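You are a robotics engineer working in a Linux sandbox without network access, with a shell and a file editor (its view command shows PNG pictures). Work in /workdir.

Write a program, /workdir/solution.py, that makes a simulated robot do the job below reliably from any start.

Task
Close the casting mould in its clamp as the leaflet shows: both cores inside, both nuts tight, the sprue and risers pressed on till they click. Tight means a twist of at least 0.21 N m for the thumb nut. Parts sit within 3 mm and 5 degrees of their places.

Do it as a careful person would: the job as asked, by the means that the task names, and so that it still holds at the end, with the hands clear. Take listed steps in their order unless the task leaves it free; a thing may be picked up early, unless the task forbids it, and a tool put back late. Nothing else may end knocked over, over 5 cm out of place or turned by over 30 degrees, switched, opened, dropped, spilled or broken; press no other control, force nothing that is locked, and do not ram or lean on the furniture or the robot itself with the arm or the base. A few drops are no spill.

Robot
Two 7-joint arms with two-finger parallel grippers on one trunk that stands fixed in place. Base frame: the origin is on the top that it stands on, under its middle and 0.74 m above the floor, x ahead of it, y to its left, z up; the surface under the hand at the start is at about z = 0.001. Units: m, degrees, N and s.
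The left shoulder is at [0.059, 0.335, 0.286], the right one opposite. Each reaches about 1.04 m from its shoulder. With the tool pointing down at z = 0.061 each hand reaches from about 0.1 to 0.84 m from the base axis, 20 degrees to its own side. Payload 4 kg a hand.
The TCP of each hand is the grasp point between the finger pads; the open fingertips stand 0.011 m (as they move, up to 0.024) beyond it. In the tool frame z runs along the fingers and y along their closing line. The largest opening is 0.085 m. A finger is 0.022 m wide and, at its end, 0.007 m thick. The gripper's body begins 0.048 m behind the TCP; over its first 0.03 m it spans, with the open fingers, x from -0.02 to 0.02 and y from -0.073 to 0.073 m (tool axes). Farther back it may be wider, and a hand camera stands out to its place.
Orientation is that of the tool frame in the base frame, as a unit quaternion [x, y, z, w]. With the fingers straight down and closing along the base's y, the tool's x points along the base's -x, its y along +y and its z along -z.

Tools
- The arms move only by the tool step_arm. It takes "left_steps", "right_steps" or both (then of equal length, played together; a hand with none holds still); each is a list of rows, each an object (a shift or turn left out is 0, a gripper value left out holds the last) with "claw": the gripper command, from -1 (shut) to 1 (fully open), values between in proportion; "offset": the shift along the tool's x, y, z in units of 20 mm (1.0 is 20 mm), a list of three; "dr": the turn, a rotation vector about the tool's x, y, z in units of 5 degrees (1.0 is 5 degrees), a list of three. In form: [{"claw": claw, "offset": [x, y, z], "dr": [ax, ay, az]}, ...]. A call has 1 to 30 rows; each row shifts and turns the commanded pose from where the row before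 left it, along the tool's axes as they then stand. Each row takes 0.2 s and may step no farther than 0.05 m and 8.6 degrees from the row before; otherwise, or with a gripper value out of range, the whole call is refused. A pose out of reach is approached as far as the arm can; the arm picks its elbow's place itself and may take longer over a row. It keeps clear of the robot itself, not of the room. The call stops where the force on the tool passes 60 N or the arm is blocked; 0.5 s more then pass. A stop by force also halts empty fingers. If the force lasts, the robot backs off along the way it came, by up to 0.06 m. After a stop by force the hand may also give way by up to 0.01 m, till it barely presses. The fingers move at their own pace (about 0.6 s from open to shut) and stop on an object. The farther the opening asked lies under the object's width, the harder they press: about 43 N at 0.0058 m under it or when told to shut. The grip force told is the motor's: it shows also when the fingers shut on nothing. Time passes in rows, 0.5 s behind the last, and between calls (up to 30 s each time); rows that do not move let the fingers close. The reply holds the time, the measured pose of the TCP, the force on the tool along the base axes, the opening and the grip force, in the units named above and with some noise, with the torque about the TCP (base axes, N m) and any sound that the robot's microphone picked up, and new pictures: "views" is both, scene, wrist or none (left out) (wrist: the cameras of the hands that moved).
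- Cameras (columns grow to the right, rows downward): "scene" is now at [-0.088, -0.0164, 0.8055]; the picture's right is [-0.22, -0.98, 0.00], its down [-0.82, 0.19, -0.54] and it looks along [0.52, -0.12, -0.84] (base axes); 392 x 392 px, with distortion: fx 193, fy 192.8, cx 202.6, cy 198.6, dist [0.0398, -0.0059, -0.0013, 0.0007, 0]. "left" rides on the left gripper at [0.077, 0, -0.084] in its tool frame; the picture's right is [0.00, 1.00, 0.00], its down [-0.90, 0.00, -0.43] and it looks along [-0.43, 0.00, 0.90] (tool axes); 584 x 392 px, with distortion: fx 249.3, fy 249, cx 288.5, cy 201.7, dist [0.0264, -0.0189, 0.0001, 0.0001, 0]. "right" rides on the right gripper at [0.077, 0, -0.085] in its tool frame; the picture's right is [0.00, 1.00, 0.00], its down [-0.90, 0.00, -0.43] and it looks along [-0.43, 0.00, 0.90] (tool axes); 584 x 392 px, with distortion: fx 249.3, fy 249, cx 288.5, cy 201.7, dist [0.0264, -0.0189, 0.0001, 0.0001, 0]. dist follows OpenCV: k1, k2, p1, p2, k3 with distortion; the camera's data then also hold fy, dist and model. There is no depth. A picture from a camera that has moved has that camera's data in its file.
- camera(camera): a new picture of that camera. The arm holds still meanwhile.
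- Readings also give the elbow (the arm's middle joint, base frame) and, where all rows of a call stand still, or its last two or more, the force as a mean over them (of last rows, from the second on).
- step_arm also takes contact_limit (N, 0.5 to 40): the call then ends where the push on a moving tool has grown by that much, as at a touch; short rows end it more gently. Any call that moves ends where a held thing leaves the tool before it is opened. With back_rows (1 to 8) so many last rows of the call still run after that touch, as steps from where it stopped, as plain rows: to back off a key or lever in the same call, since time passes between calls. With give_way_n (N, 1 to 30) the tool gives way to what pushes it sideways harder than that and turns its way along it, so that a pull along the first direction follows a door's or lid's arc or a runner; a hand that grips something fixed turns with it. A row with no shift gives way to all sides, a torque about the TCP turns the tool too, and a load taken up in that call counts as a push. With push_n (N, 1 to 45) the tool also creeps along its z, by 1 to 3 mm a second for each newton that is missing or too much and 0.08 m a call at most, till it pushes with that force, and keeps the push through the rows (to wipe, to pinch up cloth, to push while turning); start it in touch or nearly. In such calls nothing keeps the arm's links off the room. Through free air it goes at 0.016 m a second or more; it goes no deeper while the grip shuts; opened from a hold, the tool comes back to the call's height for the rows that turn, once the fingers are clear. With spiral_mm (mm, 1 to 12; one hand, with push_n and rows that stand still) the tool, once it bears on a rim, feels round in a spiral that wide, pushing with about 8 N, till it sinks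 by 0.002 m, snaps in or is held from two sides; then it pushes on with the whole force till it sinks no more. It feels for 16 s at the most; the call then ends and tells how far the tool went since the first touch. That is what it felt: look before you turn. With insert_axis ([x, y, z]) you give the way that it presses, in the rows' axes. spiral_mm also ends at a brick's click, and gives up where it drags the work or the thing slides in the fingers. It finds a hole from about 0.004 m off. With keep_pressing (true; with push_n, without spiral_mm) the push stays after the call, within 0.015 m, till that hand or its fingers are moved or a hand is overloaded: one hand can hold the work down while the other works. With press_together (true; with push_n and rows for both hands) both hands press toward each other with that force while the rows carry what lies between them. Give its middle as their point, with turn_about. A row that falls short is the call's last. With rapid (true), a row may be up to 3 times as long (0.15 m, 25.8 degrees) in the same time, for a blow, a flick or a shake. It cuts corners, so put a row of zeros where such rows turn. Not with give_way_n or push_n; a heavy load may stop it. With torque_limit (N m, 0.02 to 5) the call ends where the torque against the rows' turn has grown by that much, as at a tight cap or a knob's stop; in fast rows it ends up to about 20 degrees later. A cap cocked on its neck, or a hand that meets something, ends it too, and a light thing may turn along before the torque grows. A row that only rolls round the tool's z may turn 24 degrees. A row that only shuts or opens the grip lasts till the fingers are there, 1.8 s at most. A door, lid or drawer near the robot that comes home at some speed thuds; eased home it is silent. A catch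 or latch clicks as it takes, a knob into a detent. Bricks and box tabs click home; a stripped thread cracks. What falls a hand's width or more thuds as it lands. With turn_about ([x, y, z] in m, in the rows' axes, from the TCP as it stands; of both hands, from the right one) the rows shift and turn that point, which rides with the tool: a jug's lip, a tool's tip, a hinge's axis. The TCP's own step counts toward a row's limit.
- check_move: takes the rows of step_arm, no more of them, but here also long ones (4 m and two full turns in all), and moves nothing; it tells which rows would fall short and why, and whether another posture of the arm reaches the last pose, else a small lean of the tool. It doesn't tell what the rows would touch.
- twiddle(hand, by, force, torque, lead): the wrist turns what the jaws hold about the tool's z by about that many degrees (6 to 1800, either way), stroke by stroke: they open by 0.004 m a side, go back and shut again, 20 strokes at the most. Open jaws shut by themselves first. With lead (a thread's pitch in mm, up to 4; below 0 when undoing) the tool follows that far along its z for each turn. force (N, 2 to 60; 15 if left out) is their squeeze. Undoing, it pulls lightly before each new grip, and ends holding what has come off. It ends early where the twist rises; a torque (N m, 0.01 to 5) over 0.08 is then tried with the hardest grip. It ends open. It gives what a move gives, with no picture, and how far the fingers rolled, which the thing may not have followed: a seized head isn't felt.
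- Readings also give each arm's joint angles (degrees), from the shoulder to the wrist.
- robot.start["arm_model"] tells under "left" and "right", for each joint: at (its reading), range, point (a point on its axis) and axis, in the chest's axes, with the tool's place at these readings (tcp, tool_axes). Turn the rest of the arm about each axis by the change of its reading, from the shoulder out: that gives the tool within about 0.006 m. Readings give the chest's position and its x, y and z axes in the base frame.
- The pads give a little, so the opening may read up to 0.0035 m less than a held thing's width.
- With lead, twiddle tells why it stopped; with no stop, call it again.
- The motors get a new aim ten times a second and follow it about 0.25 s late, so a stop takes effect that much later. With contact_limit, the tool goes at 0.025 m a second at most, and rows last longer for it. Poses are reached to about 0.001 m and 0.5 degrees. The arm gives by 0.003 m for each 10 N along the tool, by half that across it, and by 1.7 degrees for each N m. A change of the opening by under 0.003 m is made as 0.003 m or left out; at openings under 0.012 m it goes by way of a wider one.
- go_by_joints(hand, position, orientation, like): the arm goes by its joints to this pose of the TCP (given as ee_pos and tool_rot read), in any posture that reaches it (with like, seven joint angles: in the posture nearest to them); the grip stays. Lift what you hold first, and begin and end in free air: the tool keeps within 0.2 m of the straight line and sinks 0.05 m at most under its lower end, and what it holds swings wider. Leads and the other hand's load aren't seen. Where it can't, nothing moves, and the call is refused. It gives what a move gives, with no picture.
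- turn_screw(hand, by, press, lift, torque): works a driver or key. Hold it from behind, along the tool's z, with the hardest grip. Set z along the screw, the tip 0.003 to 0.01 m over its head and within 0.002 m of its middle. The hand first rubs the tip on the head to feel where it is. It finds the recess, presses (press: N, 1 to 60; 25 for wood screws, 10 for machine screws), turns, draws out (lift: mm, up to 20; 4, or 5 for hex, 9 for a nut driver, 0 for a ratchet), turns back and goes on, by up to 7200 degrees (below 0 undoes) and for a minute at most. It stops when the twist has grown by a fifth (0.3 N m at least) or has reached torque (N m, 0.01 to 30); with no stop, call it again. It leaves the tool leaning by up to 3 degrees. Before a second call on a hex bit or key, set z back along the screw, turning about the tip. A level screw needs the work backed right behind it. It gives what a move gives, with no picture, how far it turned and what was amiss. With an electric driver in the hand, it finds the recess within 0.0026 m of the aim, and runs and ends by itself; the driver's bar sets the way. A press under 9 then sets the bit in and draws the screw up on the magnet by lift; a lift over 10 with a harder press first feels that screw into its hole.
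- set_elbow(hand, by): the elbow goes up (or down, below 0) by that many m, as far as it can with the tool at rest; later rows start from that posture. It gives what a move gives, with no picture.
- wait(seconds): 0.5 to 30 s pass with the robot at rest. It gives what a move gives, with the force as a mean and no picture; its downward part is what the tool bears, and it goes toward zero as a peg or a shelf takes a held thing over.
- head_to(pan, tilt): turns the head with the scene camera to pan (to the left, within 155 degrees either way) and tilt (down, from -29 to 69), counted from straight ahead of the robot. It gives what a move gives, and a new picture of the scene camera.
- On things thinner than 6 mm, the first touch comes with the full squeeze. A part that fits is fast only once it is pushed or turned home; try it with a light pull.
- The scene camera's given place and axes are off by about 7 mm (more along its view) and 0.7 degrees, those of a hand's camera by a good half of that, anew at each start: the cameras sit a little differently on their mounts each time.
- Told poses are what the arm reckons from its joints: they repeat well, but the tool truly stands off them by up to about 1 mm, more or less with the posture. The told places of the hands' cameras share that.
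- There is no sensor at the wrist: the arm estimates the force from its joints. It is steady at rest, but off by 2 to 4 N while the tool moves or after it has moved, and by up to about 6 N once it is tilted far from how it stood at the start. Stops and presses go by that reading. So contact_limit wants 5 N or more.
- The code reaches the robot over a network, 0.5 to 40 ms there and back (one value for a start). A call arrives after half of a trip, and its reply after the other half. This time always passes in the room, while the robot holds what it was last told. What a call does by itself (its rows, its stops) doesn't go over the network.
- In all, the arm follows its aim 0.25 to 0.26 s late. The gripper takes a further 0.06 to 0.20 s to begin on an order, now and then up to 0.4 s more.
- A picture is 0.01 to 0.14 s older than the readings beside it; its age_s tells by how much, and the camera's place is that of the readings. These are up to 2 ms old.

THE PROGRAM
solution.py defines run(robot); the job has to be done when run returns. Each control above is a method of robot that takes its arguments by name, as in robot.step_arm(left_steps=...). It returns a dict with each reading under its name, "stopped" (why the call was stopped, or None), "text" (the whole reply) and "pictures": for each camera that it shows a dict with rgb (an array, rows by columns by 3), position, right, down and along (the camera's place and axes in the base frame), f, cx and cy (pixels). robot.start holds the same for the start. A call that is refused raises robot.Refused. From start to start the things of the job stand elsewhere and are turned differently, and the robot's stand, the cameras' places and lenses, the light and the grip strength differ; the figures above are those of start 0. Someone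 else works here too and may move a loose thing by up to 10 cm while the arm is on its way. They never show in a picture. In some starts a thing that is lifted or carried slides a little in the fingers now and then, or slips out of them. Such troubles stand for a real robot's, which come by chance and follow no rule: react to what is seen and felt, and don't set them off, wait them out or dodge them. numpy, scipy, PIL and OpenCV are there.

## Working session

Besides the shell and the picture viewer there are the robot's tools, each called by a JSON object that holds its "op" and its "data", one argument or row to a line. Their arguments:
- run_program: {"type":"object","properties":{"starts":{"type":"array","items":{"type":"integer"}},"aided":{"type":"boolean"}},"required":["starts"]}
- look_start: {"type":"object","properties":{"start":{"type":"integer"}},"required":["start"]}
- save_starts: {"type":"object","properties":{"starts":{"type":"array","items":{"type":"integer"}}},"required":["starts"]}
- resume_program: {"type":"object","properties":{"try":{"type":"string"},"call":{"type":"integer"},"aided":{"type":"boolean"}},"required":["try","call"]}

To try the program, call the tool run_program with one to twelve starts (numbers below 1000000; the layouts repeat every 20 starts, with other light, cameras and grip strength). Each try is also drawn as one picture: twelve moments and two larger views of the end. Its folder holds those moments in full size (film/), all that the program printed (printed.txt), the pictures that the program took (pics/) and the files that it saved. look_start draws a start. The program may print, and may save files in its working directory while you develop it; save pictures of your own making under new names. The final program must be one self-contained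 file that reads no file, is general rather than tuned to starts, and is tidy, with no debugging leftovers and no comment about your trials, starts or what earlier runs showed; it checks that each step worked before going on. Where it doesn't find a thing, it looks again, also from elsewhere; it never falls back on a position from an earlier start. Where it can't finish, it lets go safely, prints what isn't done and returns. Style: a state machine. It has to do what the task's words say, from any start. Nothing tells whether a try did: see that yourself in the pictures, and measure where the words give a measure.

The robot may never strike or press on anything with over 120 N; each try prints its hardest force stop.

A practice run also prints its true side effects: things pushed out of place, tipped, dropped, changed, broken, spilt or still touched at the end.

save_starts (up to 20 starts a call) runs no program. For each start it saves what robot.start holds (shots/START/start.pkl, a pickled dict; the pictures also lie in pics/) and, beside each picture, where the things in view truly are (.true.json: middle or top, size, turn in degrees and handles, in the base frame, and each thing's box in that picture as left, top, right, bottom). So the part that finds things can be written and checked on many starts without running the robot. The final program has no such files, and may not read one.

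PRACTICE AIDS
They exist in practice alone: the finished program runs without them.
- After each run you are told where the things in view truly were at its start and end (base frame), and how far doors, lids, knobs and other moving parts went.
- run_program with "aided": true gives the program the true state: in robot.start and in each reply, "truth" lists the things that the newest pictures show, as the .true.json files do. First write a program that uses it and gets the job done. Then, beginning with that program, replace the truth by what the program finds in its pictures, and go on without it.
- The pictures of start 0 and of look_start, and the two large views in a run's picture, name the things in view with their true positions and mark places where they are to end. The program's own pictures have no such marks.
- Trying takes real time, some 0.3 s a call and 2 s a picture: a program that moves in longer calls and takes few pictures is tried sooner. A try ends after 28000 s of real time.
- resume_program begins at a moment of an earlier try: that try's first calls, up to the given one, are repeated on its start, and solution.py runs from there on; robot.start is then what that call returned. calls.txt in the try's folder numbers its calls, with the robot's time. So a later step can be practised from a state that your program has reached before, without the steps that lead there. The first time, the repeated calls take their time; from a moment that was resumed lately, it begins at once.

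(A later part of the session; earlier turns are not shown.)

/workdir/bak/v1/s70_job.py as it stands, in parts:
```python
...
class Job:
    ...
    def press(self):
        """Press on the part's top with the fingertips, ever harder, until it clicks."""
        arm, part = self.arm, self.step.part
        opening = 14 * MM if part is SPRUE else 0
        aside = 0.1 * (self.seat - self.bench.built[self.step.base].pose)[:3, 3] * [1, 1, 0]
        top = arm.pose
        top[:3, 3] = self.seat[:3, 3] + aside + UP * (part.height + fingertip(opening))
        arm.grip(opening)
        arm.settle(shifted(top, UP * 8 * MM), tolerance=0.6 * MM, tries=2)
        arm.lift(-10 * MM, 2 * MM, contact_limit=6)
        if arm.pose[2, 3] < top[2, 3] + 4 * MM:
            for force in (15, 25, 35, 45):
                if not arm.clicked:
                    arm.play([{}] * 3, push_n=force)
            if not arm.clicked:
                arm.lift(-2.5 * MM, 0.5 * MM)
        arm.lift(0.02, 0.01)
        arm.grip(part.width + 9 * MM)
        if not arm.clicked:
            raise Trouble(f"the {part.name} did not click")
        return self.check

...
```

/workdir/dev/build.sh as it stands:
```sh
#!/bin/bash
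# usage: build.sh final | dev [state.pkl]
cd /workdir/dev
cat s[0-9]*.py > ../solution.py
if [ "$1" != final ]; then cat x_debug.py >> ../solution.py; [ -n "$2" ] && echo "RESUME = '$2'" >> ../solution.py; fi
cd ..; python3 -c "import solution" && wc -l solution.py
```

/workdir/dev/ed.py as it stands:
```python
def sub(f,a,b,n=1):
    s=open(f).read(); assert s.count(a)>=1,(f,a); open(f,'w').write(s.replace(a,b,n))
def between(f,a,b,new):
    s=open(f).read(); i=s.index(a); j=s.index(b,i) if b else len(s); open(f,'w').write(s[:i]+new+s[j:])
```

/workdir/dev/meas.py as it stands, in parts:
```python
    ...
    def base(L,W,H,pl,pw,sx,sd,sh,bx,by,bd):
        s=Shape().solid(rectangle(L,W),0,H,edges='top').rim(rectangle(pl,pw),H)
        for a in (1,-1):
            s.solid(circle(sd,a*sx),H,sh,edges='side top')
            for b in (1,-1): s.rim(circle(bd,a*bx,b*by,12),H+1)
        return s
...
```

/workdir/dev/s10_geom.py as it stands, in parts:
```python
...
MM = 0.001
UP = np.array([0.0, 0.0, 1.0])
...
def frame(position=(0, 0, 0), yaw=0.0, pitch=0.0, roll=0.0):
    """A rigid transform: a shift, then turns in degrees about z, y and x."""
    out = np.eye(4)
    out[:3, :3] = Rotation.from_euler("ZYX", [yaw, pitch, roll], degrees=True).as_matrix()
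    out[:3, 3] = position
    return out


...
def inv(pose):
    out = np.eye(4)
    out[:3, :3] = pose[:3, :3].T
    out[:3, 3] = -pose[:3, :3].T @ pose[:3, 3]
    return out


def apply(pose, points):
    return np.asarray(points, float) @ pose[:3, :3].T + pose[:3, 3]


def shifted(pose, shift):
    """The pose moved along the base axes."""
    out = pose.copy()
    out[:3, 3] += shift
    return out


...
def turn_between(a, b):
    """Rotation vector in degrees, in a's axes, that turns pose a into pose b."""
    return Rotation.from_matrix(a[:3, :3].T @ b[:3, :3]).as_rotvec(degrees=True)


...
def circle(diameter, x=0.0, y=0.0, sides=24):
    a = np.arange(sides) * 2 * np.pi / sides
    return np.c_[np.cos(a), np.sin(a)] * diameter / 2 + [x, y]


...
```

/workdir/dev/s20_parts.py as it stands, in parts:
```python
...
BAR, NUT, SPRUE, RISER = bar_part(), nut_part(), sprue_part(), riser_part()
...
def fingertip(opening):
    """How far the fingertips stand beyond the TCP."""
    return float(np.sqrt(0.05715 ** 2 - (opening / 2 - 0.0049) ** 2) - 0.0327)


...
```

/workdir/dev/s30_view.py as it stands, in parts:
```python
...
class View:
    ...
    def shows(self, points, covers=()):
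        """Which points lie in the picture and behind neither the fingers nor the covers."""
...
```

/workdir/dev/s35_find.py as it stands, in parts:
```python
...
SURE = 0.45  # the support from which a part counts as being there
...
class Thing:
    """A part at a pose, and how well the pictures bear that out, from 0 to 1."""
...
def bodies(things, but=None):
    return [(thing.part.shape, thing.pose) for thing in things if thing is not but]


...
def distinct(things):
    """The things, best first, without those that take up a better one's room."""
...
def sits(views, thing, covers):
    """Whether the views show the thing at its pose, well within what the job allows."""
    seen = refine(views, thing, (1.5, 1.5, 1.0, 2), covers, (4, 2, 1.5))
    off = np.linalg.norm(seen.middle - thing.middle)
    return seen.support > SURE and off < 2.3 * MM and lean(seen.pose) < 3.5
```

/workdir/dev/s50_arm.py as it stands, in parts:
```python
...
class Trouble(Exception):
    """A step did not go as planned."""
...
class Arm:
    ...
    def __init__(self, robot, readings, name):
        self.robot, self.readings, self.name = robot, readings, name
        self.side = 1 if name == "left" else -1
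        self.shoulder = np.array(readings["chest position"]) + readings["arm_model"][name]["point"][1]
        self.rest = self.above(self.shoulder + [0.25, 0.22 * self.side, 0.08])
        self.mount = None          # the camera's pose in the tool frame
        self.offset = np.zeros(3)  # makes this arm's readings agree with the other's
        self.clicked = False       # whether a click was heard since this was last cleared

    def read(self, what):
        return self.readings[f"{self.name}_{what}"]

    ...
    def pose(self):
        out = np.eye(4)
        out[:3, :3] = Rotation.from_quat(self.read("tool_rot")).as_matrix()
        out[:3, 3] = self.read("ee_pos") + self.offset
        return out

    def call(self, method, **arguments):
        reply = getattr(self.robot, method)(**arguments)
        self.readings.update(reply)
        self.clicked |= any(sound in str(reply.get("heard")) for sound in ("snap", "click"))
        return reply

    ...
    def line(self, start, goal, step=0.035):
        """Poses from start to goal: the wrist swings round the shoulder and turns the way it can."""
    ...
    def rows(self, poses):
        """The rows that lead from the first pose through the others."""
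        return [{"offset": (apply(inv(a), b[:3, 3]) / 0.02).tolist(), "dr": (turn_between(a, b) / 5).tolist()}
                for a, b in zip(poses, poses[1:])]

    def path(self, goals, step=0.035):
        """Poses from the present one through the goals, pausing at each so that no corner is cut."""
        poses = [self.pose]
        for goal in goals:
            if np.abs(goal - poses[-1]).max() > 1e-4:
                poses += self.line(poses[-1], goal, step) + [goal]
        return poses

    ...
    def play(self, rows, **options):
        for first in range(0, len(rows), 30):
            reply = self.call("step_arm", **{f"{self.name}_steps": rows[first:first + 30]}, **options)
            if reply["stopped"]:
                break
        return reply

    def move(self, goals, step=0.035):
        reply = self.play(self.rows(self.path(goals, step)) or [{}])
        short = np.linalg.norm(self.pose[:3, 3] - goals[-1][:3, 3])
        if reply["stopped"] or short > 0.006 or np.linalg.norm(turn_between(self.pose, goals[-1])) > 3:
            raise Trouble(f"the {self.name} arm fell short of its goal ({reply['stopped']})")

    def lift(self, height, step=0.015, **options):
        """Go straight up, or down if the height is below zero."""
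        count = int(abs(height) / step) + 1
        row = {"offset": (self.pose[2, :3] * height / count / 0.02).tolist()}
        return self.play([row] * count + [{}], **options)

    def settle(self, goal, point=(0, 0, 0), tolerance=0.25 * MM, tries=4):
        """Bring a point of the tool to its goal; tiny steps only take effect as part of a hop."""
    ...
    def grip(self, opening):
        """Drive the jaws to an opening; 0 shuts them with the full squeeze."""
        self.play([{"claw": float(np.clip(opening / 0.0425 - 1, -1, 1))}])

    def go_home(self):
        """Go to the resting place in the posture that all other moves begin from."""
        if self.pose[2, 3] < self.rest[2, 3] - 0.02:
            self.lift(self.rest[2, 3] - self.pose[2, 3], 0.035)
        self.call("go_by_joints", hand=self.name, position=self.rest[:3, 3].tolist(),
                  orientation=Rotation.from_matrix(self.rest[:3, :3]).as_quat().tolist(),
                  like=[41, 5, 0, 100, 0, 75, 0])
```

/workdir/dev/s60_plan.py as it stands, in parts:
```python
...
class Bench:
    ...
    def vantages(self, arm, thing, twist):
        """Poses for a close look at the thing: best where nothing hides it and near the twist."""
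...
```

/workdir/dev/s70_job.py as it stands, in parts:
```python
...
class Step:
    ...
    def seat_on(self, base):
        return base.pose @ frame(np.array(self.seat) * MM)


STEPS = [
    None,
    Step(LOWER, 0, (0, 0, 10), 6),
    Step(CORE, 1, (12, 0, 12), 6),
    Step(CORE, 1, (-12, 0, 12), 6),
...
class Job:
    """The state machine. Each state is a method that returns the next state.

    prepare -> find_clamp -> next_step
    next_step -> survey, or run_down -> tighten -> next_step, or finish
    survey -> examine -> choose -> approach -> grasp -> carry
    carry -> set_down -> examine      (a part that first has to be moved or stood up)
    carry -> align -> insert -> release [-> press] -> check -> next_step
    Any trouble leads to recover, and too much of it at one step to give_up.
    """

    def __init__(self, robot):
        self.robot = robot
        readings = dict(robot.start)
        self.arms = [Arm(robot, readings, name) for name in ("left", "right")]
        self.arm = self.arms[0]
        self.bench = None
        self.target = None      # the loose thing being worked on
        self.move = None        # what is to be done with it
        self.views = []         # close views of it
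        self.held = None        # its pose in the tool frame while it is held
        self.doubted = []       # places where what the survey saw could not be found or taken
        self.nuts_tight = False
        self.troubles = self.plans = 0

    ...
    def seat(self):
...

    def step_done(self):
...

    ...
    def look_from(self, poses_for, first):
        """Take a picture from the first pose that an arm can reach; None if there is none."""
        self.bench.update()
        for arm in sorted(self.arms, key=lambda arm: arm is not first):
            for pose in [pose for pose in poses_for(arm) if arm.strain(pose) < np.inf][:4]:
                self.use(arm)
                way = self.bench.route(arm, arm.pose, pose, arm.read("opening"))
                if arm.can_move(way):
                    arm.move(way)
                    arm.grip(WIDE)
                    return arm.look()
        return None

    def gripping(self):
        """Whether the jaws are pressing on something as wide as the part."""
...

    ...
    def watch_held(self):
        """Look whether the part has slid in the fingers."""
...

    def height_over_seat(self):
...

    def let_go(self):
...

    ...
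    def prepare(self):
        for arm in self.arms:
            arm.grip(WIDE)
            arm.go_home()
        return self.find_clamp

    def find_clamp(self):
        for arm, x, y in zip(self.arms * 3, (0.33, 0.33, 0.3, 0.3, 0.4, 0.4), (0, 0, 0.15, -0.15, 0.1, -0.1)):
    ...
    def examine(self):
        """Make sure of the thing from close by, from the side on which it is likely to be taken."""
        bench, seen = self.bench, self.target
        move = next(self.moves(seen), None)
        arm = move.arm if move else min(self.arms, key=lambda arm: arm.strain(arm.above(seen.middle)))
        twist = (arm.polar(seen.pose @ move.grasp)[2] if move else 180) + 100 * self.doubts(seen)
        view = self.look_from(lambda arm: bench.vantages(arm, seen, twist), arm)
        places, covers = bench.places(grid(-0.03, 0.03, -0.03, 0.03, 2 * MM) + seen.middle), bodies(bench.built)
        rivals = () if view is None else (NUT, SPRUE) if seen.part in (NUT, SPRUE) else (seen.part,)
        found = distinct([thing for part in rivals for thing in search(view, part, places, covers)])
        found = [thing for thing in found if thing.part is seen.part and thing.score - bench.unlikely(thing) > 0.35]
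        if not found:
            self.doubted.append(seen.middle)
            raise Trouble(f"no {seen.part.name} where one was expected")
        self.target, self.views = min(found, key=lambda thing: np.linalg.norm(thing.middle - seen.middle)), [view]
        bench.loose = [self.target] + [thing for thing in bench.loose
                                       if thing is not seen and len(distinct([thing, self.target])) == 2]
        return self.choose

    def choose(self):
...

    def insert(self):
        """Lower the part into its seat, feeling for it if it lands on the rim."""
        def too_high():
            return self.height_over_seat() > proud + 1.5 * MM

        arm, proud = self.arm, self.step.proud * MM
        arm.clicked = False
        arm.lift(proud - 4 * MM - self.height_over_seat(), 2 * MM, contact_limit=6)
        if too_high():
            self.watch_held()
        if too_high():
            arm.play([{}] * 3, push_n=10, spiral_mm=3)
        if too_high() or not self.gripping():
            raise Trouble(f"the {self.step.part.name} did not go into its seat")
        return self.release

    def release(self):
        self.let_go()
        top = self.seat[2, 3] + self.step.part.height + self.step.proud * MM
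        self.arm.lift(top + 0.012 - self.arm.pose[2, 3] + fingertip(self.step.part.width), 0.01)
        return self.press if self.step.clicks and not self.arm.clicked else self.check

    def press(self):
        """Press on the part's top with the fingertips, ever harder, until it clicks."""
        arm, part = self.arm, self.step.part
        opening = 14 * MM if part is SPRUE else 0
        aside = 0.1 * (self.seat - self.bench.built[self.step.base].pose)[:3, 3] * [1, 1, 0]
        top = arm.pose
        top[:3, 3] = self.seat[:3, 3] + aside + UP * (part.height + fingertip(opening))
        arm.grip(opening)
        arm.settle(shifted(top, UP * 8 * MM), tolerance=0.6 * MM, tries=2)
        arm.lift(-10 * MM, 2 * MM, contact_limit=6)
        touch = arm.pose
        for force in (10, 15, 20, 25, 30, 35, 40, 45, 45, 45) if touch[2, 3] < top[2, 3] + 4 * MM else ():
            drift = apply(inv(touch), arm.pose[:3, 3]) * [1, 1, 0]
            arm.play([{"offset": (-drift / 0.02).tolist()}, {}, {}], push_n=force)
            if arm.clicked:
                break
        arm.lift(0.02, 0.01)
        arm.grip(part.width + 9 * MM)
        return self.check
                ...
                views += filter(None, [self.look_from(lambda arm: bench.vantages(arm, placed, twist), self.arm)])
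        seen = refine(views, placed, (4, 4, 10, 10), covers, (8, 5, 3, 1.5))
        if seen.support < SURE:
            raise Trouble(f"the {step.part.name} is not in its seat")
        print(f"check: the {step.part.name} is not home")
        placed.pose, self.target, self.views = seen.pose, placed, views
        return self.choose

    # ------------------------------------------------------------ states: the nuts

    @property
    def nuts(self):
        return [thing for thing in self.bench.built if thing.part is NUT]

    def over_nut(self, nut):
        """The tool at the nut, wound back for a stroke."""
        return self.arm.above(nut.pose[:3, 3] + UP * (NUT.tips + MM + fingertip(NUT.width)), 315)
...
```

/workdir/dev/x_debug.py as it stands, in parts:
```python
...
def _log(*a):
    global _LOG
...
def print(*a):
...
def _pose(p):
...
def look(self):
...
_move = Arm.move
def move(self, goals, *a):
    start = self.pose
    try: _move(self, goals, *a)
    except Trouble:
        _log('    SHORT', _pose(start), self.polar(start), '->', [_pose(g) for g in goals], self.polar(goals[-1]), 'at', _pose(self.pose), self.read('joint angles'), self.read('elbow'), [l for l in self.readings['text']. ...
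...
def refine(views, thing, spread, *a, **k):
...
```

```bash
cd /workdir/dev; cat > /tmp/e1.py <<'EOF'
import sys; sys.path.insert(0,'/workdir/dev')
from ed import *
J='/workdir/dev/s70_job.py'; A='/workdir/dev/s50_arm.py'
# move: tolerance
sub(A,'''    def move(self, goals, step=0.035):
        reply = self.play(self.rows(self.path(goals, step)) or [{}])
        short = np.linalg.norm(self.pose[:3, 3] - goals[-1][:3, 3])
        if reply["stopped"] or short > 0.006 or np.linalg.norm(turn_between(self.pose, goals[-1])) > 3:
            raise''','''    def move(self, goals, tolerance=0.006):
        reply = self.play(self.rows(self.path(goals)) or [{}])
        points = [[0, 0, 0], [0.1, 0, -0.06]]
        short = np.linalg.norm(apply(self.pose, points) - apply(goals[-1], points), axis=1).max()
        if reply["stopped"] or short > tolerance:
            raise''')
sub(A,'''    def path(self, goals, step=0.035):''','''    def path(self, goals):''')
sub(A,'''self.line(poses[-1], goal, step) + [goal]''','''self.line(poses[-1], goal) + [goal]''')
sub(A,'''        self.clicked = False       # whether a click was heard since this was last cleared
''','''        self.clicks = 0            # how many were heard during its calls
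''')
sub(A,'''self.clicked |= any(''','''self.clicks += any(''')
sub(J,'''                    arm.move(way)
''','''                    arm.move(way, tolerance=0.05)
''')
sub(J,'''        self.doubted = []       # places where''','''        self.placed = None      # a part that was let go in its seat and is yet to be checked
        self.clicked = False    # whether that part has clicked
        self.doubted = []       # places where''')
between(J,'''    def insert(self):''','''    # ------------------------------------------------------------ states: the nuts''','''    def insert(self):
        """Lower the part into its seat; if it stops short, push it, and then feel for the way in."""
        def too_high():
            return self.height_over_seat() > proud + 1.5 * MM

        arm, proud = self.arm, self.step.proud * MM
        arm.clicks = 0
        arm.lift(proud - 4 * MM - self.height_over_seat(), 2 * MM, contact_limit=6)
        for feel in ({}, {"spiral_mm": 3}):
            if too_high():
                arm.play([{}] * 3, push_n=10, **feel)
                self.watch_held()
        if too_high() or not self.gripping():
            raise Trouble(f"the {self.step.part.name} did not go into its seat")
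        return self.release

    def release(self):
        arm, step = self.arm, self.step
        self.let_go()
        self.placed = Thing(step.part, shifted(self.move.goal, UP * step.rise))
        self.bench.loose.append(self.placed)
        top = self.seat[2, 3] + step.part.height + step.proud * MM
        arm.lift(top + 0.012 - arm.pose[2, 3] + fingertip(step.part.width), 0.01)
        self.clicked = arm.clicks > 0
        return self.press if step.clicks and not self.clicked else self.check

    def press(self):
        """Press on the part's top with the fingertips, ever harder and then rocking it, until it clicks."""
        arm, part = self.arm, self.step.part
        opening = 14 * MM if part is SPRUE else 0
        aside = 0.1 * (self.seat - self.bench.built[self.step.base].pose)[:3, 3] * [1, 1, 0]
        top = arm.pose
        top[:3, 3] = self.seat[:3, 3] + aside + UP * (part.height + fingertip(opening))
        arm.grip(opening)
        arm.settle(shifted(top, UP * 8 * MM), tolerance=0.6 * MM, tries=2)
        arm.lift(-10 * MM, 2 * MM, contact_limit=6)
        touch = arm.pose
        pushes = [(force, 0) for force in (10, 15, 20, 25, 30, 35, 40, 45, 45)]
        pushes += [(45, aim) for aim in circle(2.4 * MM, sides=6)]
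        for force, aim in pushes if touch[2, 3] < top[2, 3] + 3 * MM else ():
            if not arm.clicks:
                back = aim - apply(inv(touch), arm.pose[:3, 3])[:2]
                arm.play([{"offset": [*(back / 0.02).tolist(), 0]}, {}, {}], push_n=force)
        arm.lift(0.02, 0.01)
        arm.grip(part.width + 9 * MM)
        self.clicked = arm.clicks > 0
        return self.check

    def check(self):
        """See that the part sits where it should, from further sides if need be; if not, take it off again."""
        bench, step, placed = self.bench, self.step, self.placed
        views, covers = [self.arm.look()], bodies(bench.built)
        for twist in (110, 250, None):
            if self.clicked if step.clicks else sits(views[-1:], placed, covers) or sits(views, placed, covers):
                bench.loose.remove(placed)
                bench.built.append(Thing(step.part, shifted(self.seat, UP * step.rise)))
                self.placed = None
                return self.step_done()
            if twist:
                views += filter(None, [self.look_from(lambda arm: bench.vantages(arm, placed, twist), self.arm)])
        self.placed = None
        seen = refine(views, placed, (4, 4, 10, 10), covers, (8, 5, 3, 1.5))
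        if seen.support < SURE:
            raise Trouble(f"the {step.part.name} is not in its seat")
        print(f"check: the {step.part.name} is not home")
        placed.pose, self.target, self.views = seen.pose, placed, views
        return self.choose

''')
sub(J,'''        return base.pose @ frame(np.array(self.seat) * MM)
''','''        return base.pose @ frame(np.array(self.seat) * MM)

    @property
    def rise(self):
        """How far over the seat it is when this step is done, in m."""
        return 0 if self.clicks else self.proud * MM
''')
sub(J,'''            arm.go_home()
        return self.next_step

    def finish''','''            arm.go_home()
        return self.check if self.placed else self.next_step

    def finish''')
sub(J,'''        bench.loose = [self.target] + [thing for thing in bench.loose
                                       if thing is not seen and len(distinct([thing, self.target])) == 2]
        return self.choose
''','''        bench.loose = [self.target] + [thing for thing in bench.loose if thing is not seen and self.borne_out(thing)]
        return self.choose

    def borne_out(self, thing):
        """Whether a sighting still stands after the close look at the target."""
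        view, covers = self.views[0], bodies(self.bench.built + [self.target])
        if len(distinct([thing, self.target])) < 2:
            return False
        if thing.score > 0.5 or view.shows(thing.corners, covers).mean() < 0.5:
            return True
        return refine([view], thing, (3, 0.7, 0.3, 8), covers, (8, 4, 2, 1.5)).score > 0.15
''')
sub('/workdir/dev/x_debug.py','''def move(self, goals, *a):
    start = self.pose
    try: _move(self, goals, *a)
    except Trouble:''','''def move(self, goals, **k):
    start = self.pose
    try:
        _move(self, goals, **k)
        if np.linalg.norm(self.pose[:3, 3] - goals[-1][:3, 3]) > 0.006: _log('    short (tolerated)', _pose(goals[-1]), 'at', _pose(self.pose), self.read('joint angles'), [l for l in self.readings['text'].split('\\n') if not l.startswith(('left_', 'right_', 'chest', 'head', 't:', 'truth'))])
    except Trouble:''')
EOF
python3 /tmp/e1.py; grep -n "clicked\|\.move(" s*.py x_debug.py; ./build.sh dev
```

```text
s70_job.py:65:        self.clicked = False    # whether that part has clicked
s70_job.py:106:        self.arm.move(self.bench.route(self.arm, self.arm.pose, goal, self.arm.read("opening"), load))
s70_job.py:122:                    arm.move(way, tolerance=0.05)
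s70_job.py:174:            arm.move([tool_pose([x, y, 0.33], 180)])
s70_job.py:185:        self.arm.move([tool_pose(clamp[:3, 3] + [-0.02, 0, 0.32], 180)])
s70_job.py:388:        self.clicked = arm.clicks > 0
s70_job.py:389:        return self.press if step.clicks and not self.clicked else self.check
s70_job.py:410:        self.clicked = arm.clicks > 0
s70_job.py:418:            if self.clicked if step.clicks else sits(views[-1:], placed, covers) or sits(views, placed, covers):
1768 solution.py
```

```bash
cd /workdir/dev; cat > /tmp/e2.py <<'EOF'
import sys; sys.path.insert(0,'/workdir/dev')
from ed import *
J='/workdir/dev/s70_job.py'; A='/workdir/dev/s50_arm.py'
sub(A,'''        self.clicks = 0            # how many were heard during its calls
''','''        self.clicked = False       # whether a click was heard since this was last cleared
''')
sub(A,'''self.clicks += any(''','''self.clicked |= any(''')
sub(J,'''        self.clicked = False    # whether that part has clicked
''','')
sub(J,'arm.clicks = 0','arm.clicked = False')
sub(J,'''        self.clicked = arm.clicks > 0
        return self.press if step.clicks and not self.clicked else self.check
''','''        if step.clicks:
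            return self.accept if arm.clicked else self.press
        return self.check
''')
sub(J,'if not arm.clicks:','if not arm.clicked:')
between(J,'''        self.clicked = arm.clicks > 0
''','''            if twist:
                views +=''','''        return self.accept if arm.clicked else self.check

    def check(self):
        """See that the part sits where it should, from further sides if need be; if not, take it off again."""
        bench, step, placed = self.bench, self.step, self.placed
        views, covers = [self.arm.look()], bodies(bench.built)
        for twist in (110, 250, None):
            if not step.clicks and (sits(views[-1:], placed, covers) or sits(views, placed, covers)):
                return self.accept
''')
sub(J,'''        placed.pose, self.target, self.views = seen.pose, placed, views
        return self.choose
''','''        placed.pose, self.target, self.views = seen.pose, placed, views
        return self.choose

    def accept(self):
        self.bench.loose.remove(self.placed)
        self.bench.built.append(Thing(self.step.part, shifted(self.seat, UP * self.step.rise)))
        self.placed = None
        return self.step_done()
''')
sub(J,'''    carry -> align -> insert -> release [-> press] -> check -> next_step''','''    carry -> align -> insert -> release -> check or press -> accept -> next_step''')
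EOF
python3 /tmp/e2.py; grep -n "click" s*.py; ./build.sh dev
```

```text
s50_arm.py:30:        self.clicked = False       # whether a click was heard since this was last cleared
s50_arm.py:45:        self.clicked |= any(sound in str(reply.get("heard")) for sound in ("snap", "click"))
s70_job.py:13:    clicks: bool = False
s70_job.py:21:        return 0 if self.clicks else self.proud * MM
s70_job.py:370:        arm.clicked = False
s70_job.py:387:        if step.clicks:
s70_job.py:388:            return self.accept if arm.clicked else self.press
s70_job.py:392:        """Press on the part's top with the fingertips, ever harder and then rocking it, until it clicks."""
s70_job.py:405:            if not arm.clicked:
s70_job.py:410:        return self.accept if arm.clicked else self.check
s70_job.py:417:            if not step.clicks and (sits(views[-1:], placed, covers) or sits(views, placed, covers)):
1770 solution.py
```

{"op": "run_program", "data": {
  "starts": [8,18,2,4,5,6,7,9,10,11],
  "aided": true
}}

```text
start 8: the program ran to its end; ended at 1013 s after 626 calls; force stops 0; side effects: none; picture: runs/019_start8/film.png
truly, at the start (base frame, m): lower mould half middle [0.29, 0.128, 0.014], turned -30.0 degrees; window core middle [0.403, -0.241, 0.014], turned 66.0 degrees; window core middle [0.49, -0.112, 0.014], turned -54.0 degrees; upper mould half middle [0.444, 0.115, 0.016], turned 13.0 degrees; clamp bar middle [0.227, -0.167, 0.011], turned -7.0 degrees; thumb nut middle [0.463, 0.046, 0.01], turned -157.0 degrees; vent riser middle [0.489, -0.039, 0.009], turned 40.0 degrees; thumb nut middle [0.28, -0.084, 0.01], turned -174.0 degrees; vent riser middle [0.439, -0.075, 0.009], turned -122.0 degrees; pouring sprue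 middle [0.44, -0.18, 0.017], turned -176.0 degrees; loft floor middle [0.443, -0.396, 0.019], turned -87.0 degrees; sluice gate middle [0.348, -0.376, 0.022], turned -94.0 degrees; short stone wall middle [0.278, -0.351, 0.026], turned 0.0 degrees; short stone wall middle [0.278, -0.401, 0.026], turned 0.0 degrees; model poplar tree middle [0.383, -0.511, 0.039], turned -85.0 degrees; mould leaflet middle [0.647, -0.011, 0.133], turned -89.0 degrees
truly, at the end (base frame, m): lower mould half middle [0.388, -0.055, 0.024], turned -90.0 degrees; upper mould half middle [0.388, -0.055, 0.046], turned 90.0 degrees; clamp bar middle [0.388, -0.055, 0.069], turned -90.0 degrees; thumb nut middle [0.388, -0.113, 0.078], turned 149.0 degrees; vent riser middle [0.388, -0.081, 0.087], turned -38.0 degrees; thumb nut middle [0.388, 0.003, 0.078], turned 116.0 degrees; vent riser middle [0.388, -0.027, 0.087], turned -79.0 degrees; pouring sprue middle [0.388, -0.054, 0.09], turned -144.0 degrees; model poplar tree middle [0.383, -0.511, 0.039], turned -85.0 degrees; stone window wall middle [0.298, -0.491, 0.026], turned -92.0 degrees; stone door wall middle [0.248, -0.491, 0.026], turned -88.0 degrees; viaduct deck middle [0.263, 0.585, 0.013], turned -90.0 degrees; millstone middle [0.253, -0.611, 0.008], turned -90.0 degrees; scenic river base middle [0.393, 0.585, 0.01], turned -90.0 degrees; short stone wall middle [0.278, -0.401, 0.026], turned 0.0 degrees; scenic mill base middle [0.373, -0.681, 0.027], turned -90.0 degrees
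751 approach: the sprue is no longer where it was
1013 The mould is closed.

start 18: the program ran to its end; ended at 910 s after 574 calls; force stops 0; side effects: none; picture: runs/019_start18/film.png
truly, at the start (base frame, m): lower mould half middle [0.417, 0.163, 0.014], turned 180.0 degrees; window core middle [0.51, 0.029, 0.014], turned -63.0 degrees; window core middle [0.51, -0.086, 0.014], turned 132.0 degrees; upper mould half middle [0.479, 0.251, 0.016], turned 157.0 degrees; clamp bar middle [0.217, -0.079, 0.011], turned -23.0 degrees; thumb nut middle [0.234, 0.15, 0.01], turned -121.0 degrees; vent riser middle [0.278, 0.081, 0.009], turned -13.0 degrees; thumb nut middle [0.462, 0.026, 0.01], turned 42.0 degrees; vent riser middle [0.516, 0.172, 0.009], turned -125.0 degrees; pouring sprue middle [0.354, -0.157, 0.017], turned 60.0 degrees; model coal wagon middle [0.418, 0.375, 0.016], turned -94.0 degrees; mould leaflet middle [0.642, 0.045, 0.133], turned -90.0 degrees; model railway signal middle [0.493, 0.399, 0.028], turned -90.0 degrees; sluice gate middle [0.348, -0.276, 0.022], turned -94.0 degrees; loft floor middle [0.443, -0.296, 0.019], turned -87.0 degrees; short stone wall middle [0.278, -0.251, 0.026], turned 0.0 degrees
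truly, at the end (base frame, m): lower mould half middle [0.388, 0.045, 0.024], turned -90.0 degrees; upper mould half middle [0.388, 0.046, 0.046], turned 90.0 degrees; clamp bar middle [0.388, 0.045, 0.069], turned -90.0 degrees; thumb nut middle [0.388, -0.013, 0.078], turned 157.0 degrees; vent riser middle [0.388, 0.018, 0.087], turned 38.0 degrees; thumb nut middle [0.388, 0.103, 0.078], turned -32.0 degrees; vent riser middle [0.388, 0.072, 0.087], turned 68.0 degrees; pouring sprue middle [0.388, 0.045, 0.09], turned -9.0 degrees; scenic mill base middle [0.373, -0.581, 0.027], turned -90.0 degrees; millstone middle [0.253, -0.511, 0.008], turned -90.0 degrees; model poplar tree middle [0.383, -0.411, 0.039], turned -85.0 degrees; model steam engine middle [0.418, 0.475, 0.022], turned -85.0 degrees; stone window wall middle [0.298, -0.391, 0.026], turned -92.0 degrees; long brick parapet middle [0.308, 0.42, 0.011], turned -89.0 degrees; viaduct deck middle [0.263, 0.685, 0.013], turned -90.0 degrees; long brick parapet middle [0.35, 0.42, 0.011], turned -90.0 degrees
858 slide riser [-1.2  0.   1.5] v087
910 The mould is closed.

start 2: the program ran to its end; ended at 959 s after 600 calls; force stops 0; side effects: none; picture: runs/019_start2/film.png
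truly, at the start (base frame, m): lower mould half middle [0.177, 0.153, 0.014], turned 145.0 degrees; window core middle [0.389, 0.003, 0.014], turned 31.0 degrees; window core middle [0.262, 0.137, 0.014], turned -111.0 degrees; upper mould half middle [0.374, 0.16, 0.016], turned -79.0 degrees; clamp bar middle [0.22, -0.177, 0.011], turned 159.0 degrees; thumb nut middle [0.366, -0.173, 0.01], turned -128.0 degrees; vent riser middle [0.278, -0.084, 0.009], turned -77.0 degrees; thumb nut middle [0.455, -0.157, 0.01], turned -153.0 degrees; vent riser middle [0.44, -0.065, 0.009], turned 2.0 degrees; pouring sprue middle [0.225, -0.031, 0.017], turned -21.0 degrees; mould leaflet middle [0.596, -0.009, 0.133], turned -91.0 degrees; model coal wagon middle [0.368, 0.325, 0.016], turned -94.0 degrees; loft floor middle [0.393, -0.346, 0.019], turned -87.0 degrees; model railway signal middle [0.443, 0.349, 0.028], turned -90.0 degrees; sluice gate middle [0.298, -0.326, 0.022], turned -94.0 degrees; short stone wall middle [0.228, -0.301, 0.026], turned 0.0 degrees
truly, at the end (base frame, m): lower mould half middle [0.338, -0.005, 0.024], turned 90.0 degrees; upper mould half middle [0.338, -0.005, 0.046], turned -90.0 degrees; clamp bar middle [0.338, -0.006, 0.069], turned 90.0 degrees; thumb nut middle [0.338, -0.063, 0.078], turned 152.0 degrees; vent riser middle [0.338, -0.033, 0.087], turned -24.0 degrees; thumb nut middle [0.338, 0.053, 0.078], turned 69.0 degrees; vent riser middle [0.338, 0.021, 0.087], turned -66.0 degrees; pouring sprue middle [0.338, -0.006, 0.09], turned -55.0 degrees; model poplar tree middle [0.333, -0.461, 0.039], turned -85.0 degrees; stone window wall middle [0.248, -0.441, 0.026], turned -92.0 degrees; scenic mill base middle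 [0.323, -0.631, 0.027], turned -90.0 degrees; scenic river base middle [0.343, 0.635, 0.01], turned -90.0 degrees; model steam engine middle [0.368, 0.425, 0.022], turned -85.0 degrees; millstone middle [0.203, -0.561, 0.008], turned -90.0 degrees; viaduct deck middle [0.213, 0.635, 0.013], turned -90.0 degrees; stone door wall middle [0.198, -0.441, 0.026], turned -88.0 degrees
213 examine: no upper mould half where one was expected
959 The mould is closed.

start 4: the program ran to its end; ended at 947 s after 605 calls; force stops 0; side effects: none; picture: runs/019_start4/film.png
truly, at the start (base frame, m): lower mould half middle [0.142, 0.18, 0.014], turned -100.0 degrees; window core middle [0.229, -0.119, 0.014], turned -7.0 degrees; window core middle [0.345, -0.071, 0.014], turned -59.0 degrees; upper mould half middle [0.261, 0.252, 0.016], turned -49.0 degrees; clamp bar middle [0.171, -0.042, 0.011], turned 97.0 degrees; thumb nut middle [0.367, 0.198, 0.01], turned 138.0 degrees; vent riser middle [0.394, -0.057, 0.009], turned -48.0 degrees; thumb nut middle [0.278, -0.154, 0.01], turned 127.0 degrees; vent riser middle [0.229, 0.154, 0.009], turned 71.0 degrees; pouring sprue middle [0.189, 0.1, 0.017], turned -174.0 degrees; mould leaflet middle [0.542, 0.045, 0.133], turned -90.0 degrees; model railway signal middle [0.393, 0.399, 0.028], turned -90.0 degrees; model coal wagon middle [0.318, 0.375, 0.016], turned -94.0 degrees; model lamp post middle [0.393, 0.485, 0.027], turned -90.0 degrees; model steam engine middle [0.318, 0.475, 0.022], turned -85.0 degrees; sluice gate middle [0.248, -0.276, 0.022], turned -94.0 degrees
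truly, at the end (base frame, m): lower mould half middle [0.288, 0.045, 0.024], turned -90.0 degrees; upper mould half middle [0.288, 0.046, 0.046], turned -90.0 degrees; clamp bar middle [0.287, 0.046, 0.069], turned 90.0 degrees; thumb nut middle [0.288, -0.013, 0.078], turned 24.0 degrees; vent riser middle [0.287, 0.073, 0.087], turned -7.0 degrees; thumb nut middle [0.288, 0.103, 0.078], turned 105.0 degrees; vent riser middle [0.287, 0.019, 0.087], turned 54.0 degrees; pouring sprue middle [0.287, 0.046, 0.09], turned -8.0 degrees; model steam engine middle [0.318, 0.475, 0.022], turned -85.0 degrees; scenic mill base middle [0.273, -0.581, 0.027], turned -90.0 degrees; watermill leaflet middle [0.542, -0.581, 0.133], turned -90.0 degrees; model poplar tree middle [0.283, -0.411, 0.039], turned -85.0 degrees; model lamp post middle [0.393, 0.485, 0.027], turned -90.0 degrees; scenic river base middle [0.293, 0.685, 0.01], turned -90.0 degrees; long brick parapet middle [0.25, 0.42, 0.011], turned -90.0 degrees; viaduct leaflet middle [0.542, 0.685, 0.133], turned -90.0 degrees
80 examine: no lower mould half where one was expected
247 slide clamp bar [ 0.1 -0.   2.6] v041
841 carry: the right arm fell short of its goal (stopped in row 11 (right hand): the held thing left the tool; the commanded pose is now the measured one)
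947 The mould is closed.

start 5: the program ran to its end; ended at 865 s after 563 calls; force stops 0; side effects: none; picture: runs/019_start5/film.png
truly, at the start (base frame, m): lower mould half middle [0.268, 0.222, 0.014], turned 21.0 degrees; window core middle [0.427, -0.105, 0.014], turned 65.0 degrees; window core middle [0.373, 0.17, 0.014], turned 116.0 degrees; upper mould half middle [0.462, 0.177, 0.016], turned -28.0 degrees; clamp bar middle [0.221, -0.05, 0.011], turned 179.0 degrees; thumb nut middle [0.473, 0.024, 0.01], turned -155.0 degrees; vent riser middle [0.263, -0.123, 0.009], turned -16.0 degrees; thumb nut middle [0.305, 0.035, 0.01], turned -21.0 degrees; vent riser middle [0.368, -0.128, 0.009], turned 100.0 degrees; pouring sprue middle [0.491, -0.122, 0.017], turned -18.0 degrees; sluice gate middle [0.348, -0.276, 0.022], turned -94.0 degrees; loft floor middle [0.443, -0.296, 0.019], turned -87.0 degrees; model coal wagon middle [0.418, 0.375, 0.016], turned -94.0 degrees; model railway signal middle [0.493, 0.399, 0.028], turned -90.0 degrees; short stone wall middle [0.278, -0.251, 0.026], turned 0.0 degrees; mould leaflet middle [0.642, 0.045, 0.133], turned -90.0 degrees
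truly, at the end (base frame, m): lower mould half middle [0.388, 0.045, 0.024], turned 90.0 degrees; upper mould half middle [0.388, 0.045, 0.046], turned -90.0 degrees; clamp bar middle [0.387, 0.045, 0.069], turned 90.0 degrees; thumb nut middle [0.388, 0.103, 0.078], turned 113.0 degrees; vent riser middle [0.388, 0.018, 0.087], turned -143.0 degrees; thumb nut middle [0.388, -0.013, 0.078], turned -76.0 degrees; vent riser middle [0.387, 0.072, 0.087], turned -98.0 degrees; pouring sprue middle [0.387, 0.045, 0.09], turned -14.0 degrees; scenic mill base middle [0.373, -0.581, 0.027], turned -90.0 degrees; millstone middle [0.253, -0.511, 0.008], turned -90.0 degrees; model poplar tree middle [0.383, -0.411, 0.039], turned -85.0 degrees; model steam engine middle [0.418, 0.475, 0.022], turned -85.0 degrees; long brick parapet middle [0.308, 0.42, 0.011], turned -89.0 degrees; stone window wall middle [0.298, -0.391, 0.026], turned -92.0 degrees; viaduct deck middle [0.263, 0.685, 0.013], turned -90.0 degrees; long brick parapet middle [0.35, 0.42, 0.011], turned -90.0 degrees
763 examine: no riser where one was expected
865 The mould is closed.

start 6: the program ran to its end; ended at 920 s after 590 calls; force stops 0; side effects: none; picture: runs/019_start6/film.png
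truly, at the start (base frame, m): lower mould half middle [0.228, 0.096, 0.014], turned -58.0 degrees; window core middle [0.358, -0.244, 0.014], turned -147.0 degrees; window core middle [0.452, -0.134, 0.014], turned -126.0 degrees; upper mould half middle [0.341, 0.074, 0.016], turned -59.0 degrees; clamp bar middle [0.217, -0.188, 0.011], turned -79.0 degrees; thumb nut middle [0.41, -0.354, 0.008], turned -84.0 degrees; vent riser middle [0.237, -0.06, 0.009], turned -164.0 degrees; thumb nut middle [0.413, -0.087, 0.01], turned -32.0 degrees; vent riser middle [0.436, -0.203, 0.009], turned 145.0 degrees; pouring sprue middle [0.434, -0.006, 0.017], turned 106.0 degrees; loft floor middle [0.393, -0.446, 0.019], turned -87.0 degrees; sluice gate middle [0.298, -0.426, 0.022], turned -94.0 degrees; short stone wall middle [0.228, -0.401, 0.026], turned 0.0 degrees; model poplar tree middle [0.333, -0.561, 0.039], turned -85.0 degrees; short stone wall middle [0.228, -0.451, 0.026], turned 0.0 degrees; mould leaflet middle [0.601, -0.132, 0.133], turned -90.0 degrees
truly, at the end (base frame, m): lower mould half middle [0.338, -0.105, 0.024], turned -90.0 degrees; upper mould half middle [0.338, -0.105, 0.046], turned -89.0 degrees; clamp bar middle [0.338, -0.105, 0.069], turned -90.0 degrees; thumb nut middle [0.338, -0.047, 0.078], turned -108.0 degrees; vent riser middle [0.338, -0.132, 0.087], turned -97.0 degrees; thumb nut middle [0.338, -0.163, 0.078], turned -106.0 degrees; vent riser middle [0.338, -0.078, 0.087], turned -97.0 degrees; pouring sprue middle [0.338, -0.105, 0.09], turned 9.0 degrees; model poplar tree middle [0.333, -0.561, 0.039], turned -85.0 degrees; stone window wall middle [0.248, -0.541, 0.026], turned -92.0 degrees; stone door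 wall middle [0.198, -0.541, 0.026], turned -88.0 degrees; scenic river base middle [0.343, 0.535, 0.01], turned -90.0 degrees; short stone wall middle [0.228, -0.451, 0.026], turned 0.0 degrees; sluice gate middle [0.298, -0.426, 0.022], turned -94.0 degrees; viaduct deck middle [0.213, 0.535, 0.013], turned -90.0 degrees; loft floor middle [0.393, -0.446, 0.019], turned -87.0 degrees
784 slide riser [-1.3 -0.   1.6] v078
920 The mould is closed.

start 7: the program ran to its end; ended at 877 s after 569 calls; force stops 0; side effects: none; picture: runs/019_start7/film.png
truly, at the start (base frame, m): lower mould half middle [0.294, 0.044, 0.014], turned -92.0 degrees; window core middle [0.435, -0.019, 0.014], turned -151.0 degrees; upper mould half middle [0.385, 0.143, 0.016], turned 167.0 degrees; clamp bar middle [0.215, -0.25, 0.011], turned 98.0 degrees; thumb nut middle [0.411, -0.136, 0.01], turned 88.0 degrees; vent riser middle [0.365, 0.056, 0.009], turned 92.0 degrees; thumb nut middle [0.354, -0.253, 0.01], turned 156.0 degrees; vent riser middle [0.229, -0.004, 0.009], turned 60.0 degrees; pouring sprue middle [0.286, -0.239, 0.017], turned -41.0 degrees; mould leaflet middle [0.6, -0.118, 0.133], turned -90.0 degrees; loft floor middle [0.393, -0.446, 0.019], turned -87.0 degrees; model coal wagon middle [0.368, 0.225, 0.016], turned -94.0 degrees; model railway signal middle [0.443, 0.249, 0.028], turned -90.0 degrees; sluice gate middle [0.298, -0.426, 0.022], turned -94.0 degrees; short stone wall middle [0.228, -0.401, 0.026], turned 0.0 degrees; model steam engine middle [0.368, 0.325, 0.022], turned -85.0 degrees
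truly, at the end (base frame, m): lower mould half middle [0.338, -0.105, 0.024], turned -90.0 degrees; upper mould half middle [0.338, -0.104, 0.046], turned -90.0 degrees; clamp bar middle [0.338, -0.106, 0.069], turned 90.0 degrees; thumb nut middle [0.338, -0.047, 0.078], turned 14.0 degrees; vent riser middle [0.338, -0.079, 0.087], turned -80.0 degrees; thumb nut middle [0.338, -0.163, 0.078], turned 97.0 degrees; vent riser middle [0.338, -0.133, 0.087], turned -56.0 degrees; pouring sprue middle [0.338, -0.106, 0.09], turned -22.0 degrees; model poplar tree middle [0.333, -0.561, 0.039], turned -85.0 degrees; stone window wall middle [0.248, -0.541, 0.026], turned -92.0 degrees; stone door wall middle [0.198, -0.541, 0.026], turned -88.0 degrees; scenic river base middle [0.343, 0.535, 0.01], turned -90.0 degrees; short stone wall middle [0.228, -0.451, 0.026], turned 0.0 degrees; sluice gate middle [0.298, -0.426, 0.022], turned -94.0 degrees; viaduct deck middle [0.213, 0.535, 0.013], turned -90.0 degrees; loft floor middle [0.393, -0.446, 0.019], turned -87.0 degrees
877 The mould is closed.

start 9: the program ran to its end; ended at 908 s after 577 calls; force stops 0; side effects: none; picture: runs/019_start9/film.png
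truly, at the start (base frame, m): lower mould half middle [0.22, 0.173, 0.014], turned -102.0 degrees; window core middle [0.301, 0.15, 0.014], turned -109.0 degrees; window core middle [0.431, -0.163, 0.014], turned 171.0 degrees; upper mould half middle [0.381, 0.2, 0.016], turned 145.0 degrees; clamp bar middle [0.24, -0.124, 0.011], turned -51.0 degrees; thumb nut middle [0.23, -0.003, 0.01], turned 129.0 degrees; vent riser middle [0.351, -0.171, 0.009], turned -59.0 degrees; thumb nut middle [0.416, -0.075, 0.01], turned 27.0 degrees; vent riser middle [0.287, 0.068, 0.009], turned 21.0 degrees; pouring sprue middle [0.487, 0.156, 0.017], turned 89.0 degrees; mould leaflet middle [0.647, 0.117, 0.133], turned -89.0 degrees; model coal wagon middle [0.418, 0.375, 0.016], turned -94.0 degrees; sluice gate middle [0.348, -0.276, 0.022], turned -94.0 degrees; model railway signal middle [0.493, 0.399, 0.028], turned -90.0 degrees; short stone wall middle [0.278, -0.251, 0.026], turned 0.0 degrees; loft floor middle [0.443, -0.296, 0.019], turned -87.0 degrees
truly, at the end (base frame, m): lower mould half middle [0.388, 0.045, 0.024], turned -90.0 degrees; upper mould half middle [0.388, 0.045, 0.046], turned 90.0 degrees; clamp bar middle [0.387, 0.044, 0.069], turned -90.0 degrees; thumb nut middle [0.388, 0.103, 0.078], turned 57.0 degrees; vent riser middle [0.387, 0.071, 0.087], turned -124.0 degrees; thumb nut middle [0.388, -0.013, 0.078], turned 13.0 degrees; vent riser middle [0.387, 0.017, 0.087], turned -97.0 degrees; pouring sprue middle [0.387, 0.044, 0.09], turned 73.0 degrees; scenic mill base middle [0.373, -0.581, 0.027], turned -90.0 degrees; millstone middle [0.253, -0.511, 0.008], turned -90.0 degrees; model poplar tree middle [0.383, -0.411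, 0.039], turned -85.0 degrees; model steam engine middle [0.418, 0.475, 0.022], turned -85.0 degrees; stone window wall middle [0.298, -0.391, 0.026], turned -92.0 degrees; long brick parapet middle [0.308, 0.42, 0.011], turned -89.0 degrees; viaduct deck middle [0.263, 0.685, 0.013], turned -90.0 degrees; long brick parapet middle [0.35, 0.42, 0.011], turned -90.0 degrees
222 approach: the clamp bar is no longer where it was
908 The mould is closed.

start 10: the program ran to its end; ended at 932 s after 591 calls; force stops 0; side effects: none; picture: runs/019_start10/film.png
truly, at the start (base frame, m): lower mould half middle [0.216, 0.171, 0.014], turned -7.0 degrees; window core middle [0.471, -0.129, 0.014], turned 42.0 degrees; window core middle [0.469, -0.092, 0.014], turned -15.0 degrees; upper mould half middle [0.449, 0.202, 0.016], turned 47.0 degrees; clamp bar middle [0.228, -0.209, 0.011], turned 166.0 degrees; thumb nut middle [0.501, 0.013, 0.01], turned 86.0 degrees; vent riser middle [0.224, -0.047, 0.009], turned 51.0 degrees; thumb nut middle [0.229, 0.1, 0.01], turned -76.0 degrees; vent riser middle [0.239, 0.037, 0.009], turned -46.0 degrees; pouring sprue middle [0.4, 0.098, 0.017], turned 163.0 degrees; sluice gate middle [0.348, -0.326, 0.022], turned -94.0 degrees; short stone wall middle [0.278, -0.301, 0.026], turned 0.0 degrees; short stone wall middle [0.278, -0.351, 0.026], turned 0.0 degrees; loft floor middle [0.443, -0.346, 0.019], turned -87.0 degrees; model coal wagon middle [0.418, 0.325, 0.016], turned -94.0 degrees; model poplar tree middle [0.383, -0.461, 0.039], turned -85.0 degrees
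truly, at the end (base frame, m): lower mould half middle [0.388, -0.005, 0.024], turned 90.0 degrees; upper mould half middle [0.388, -0.004, 0.046], turned 90.0 degrees; clamp bar middle [0.387, -0.006, 0.069], turned 90.0 degrees; thumb nut middle [0.388, 0.053, 0.078], turned 26.0 degrees; vent riser middle [0.387, -0.033, 0.087], turned -112.0 degrees; thumb nut middle [0.388, -0.063, 0.078], turned -115.0 degrees; vent riser middle [0.387, 0.021, 0.087], turned 80.0 degrees; pouring sprue middle [0.387, -0.006, 0.09], turned -21.0 degrees; model poplar tree middle [0.383, -0.461, 0.039], turned -85.0 degrees; stone window wall middle [0.298, -0.441, 0.026], turned -92.0 degrees; stone door wall middle [0.248, -0.441, 0.026], turned -88.0 degrees; millstone middle [0.253, -0.561, 0.008], turned -90.0 degrees; viaduct deck middle [0.263, 0.635, 0.013], turned -90.0 degrees; scenic mill base middle [0.373, -0.631, 0.027], turned -90.0 degrees; scenic river base middle [0.393, 0.635, 0.01], turned -90.0 degrees; model steam engine middle [0.418, 0.425, 0.022], turned -85.0 degrees
283 approach: the thumb nut is no longer where it was
932 The mould is closed.

start 11: the program ran to its end; ended at 905 s after 582 calls; force stops 0; side effects: none; picture: runs/019_start11/film.png
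truly, at the start (base frame, m): lower mould half middle [0.213, 0.06, 0.014], turned -82.0 degrees; window core middle [0.466, -0.033, 0.014], turned 49.0 degrees; window core middle [0.509, 0.099, 0.014], turned 44.0 degrees; upper mould half middle [0.285, 0.262, 0.016], turned 158.0 degrees; clamp bar middle [0.211, -0.143, 0.011], turned 18.0 degrees; thumb nut middle [0.475, -0.136, 0.01], turned 37.0 degrees; vent riser middle [0.268, 0.174, 0.009], turned -130.0 degrees; thumb nut middle [0.483, 0.056, 0.01], turned -164.0 degrees; vent riser middle [0.321, -0.108, 0.009], turned 15.0 degrees; pouring sprue middle [0.296, 0.019, 0.017], turned -61.0 degrees; mould leaflet middle [0.642, 0.045, 0.133], turned -90.0 degrees; sluice gate middle [0.348, -0.276, 0.022], turned -94.0 degrees; loft floor middle [0.443, -0.296, 0.019], turned -87.0 degrees; short stone wall middle [0.278, -0.251, 0.026], turned 0.0 degrees; model coal wagon middle [0.418, 0.375, 0.016], turned -94.0 degrees; short stone wall middle [0.278, -0.301, 0.026], turned 0.0 degrees
truly, at the end (base frame, m): lower mould half middle [0.388, 0.045, 0.024], turned -90.0 degrees; upper mould half middle [0.387, 0.046, 0.046], turned 90.0 degrees; clamp bar middle [0.388, 0.045, 0.069], turned 90.0 degrees; thumb nut middle [0.388, -0.013, 0.078], turned -24.0 degrees; vent riser middle [0.388, 0.018, 0.087], turned 21.0 degrees; thumb nut middle [0.388, 0.103, 0.078], turned 119.0 degrees; vent riser middle [0.388, 0.072, 0.087], turned -97.0 degrees; pouring sprue middle [0.388, 0.045, 0.09], turned -18.0 degrees; scenic mill base middle [0.373, -0.581, 0.027], turned -90.0 degrees; millstone middle [0.253, -0.511, 0.008], turned -90.0 degrees; model poplar tree middle [0.383, -0.411, 0.039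], turned -85.0 degrees; model steam engine middle [0.418, 0.475, 0.022], turned -85.0 degrees; stone window wall middle [0.298, -0.391, 0.026], turned -92.0 degrees; long brick parapet middle [0.308, 0.42, 0.011], turned -89.0 degrees; viaduct deck middle [0.263, 0.685, 0.013], turned -90.0 degrees; stone door wall middle [0.248, -0.391, 0.026], turned -88.0 degrees
93 slide lower mould half [ 0.2 -0.1  6.4] v014
167 slide core [-1.4  0.   0.7] v026
905 The mould is closed.
```

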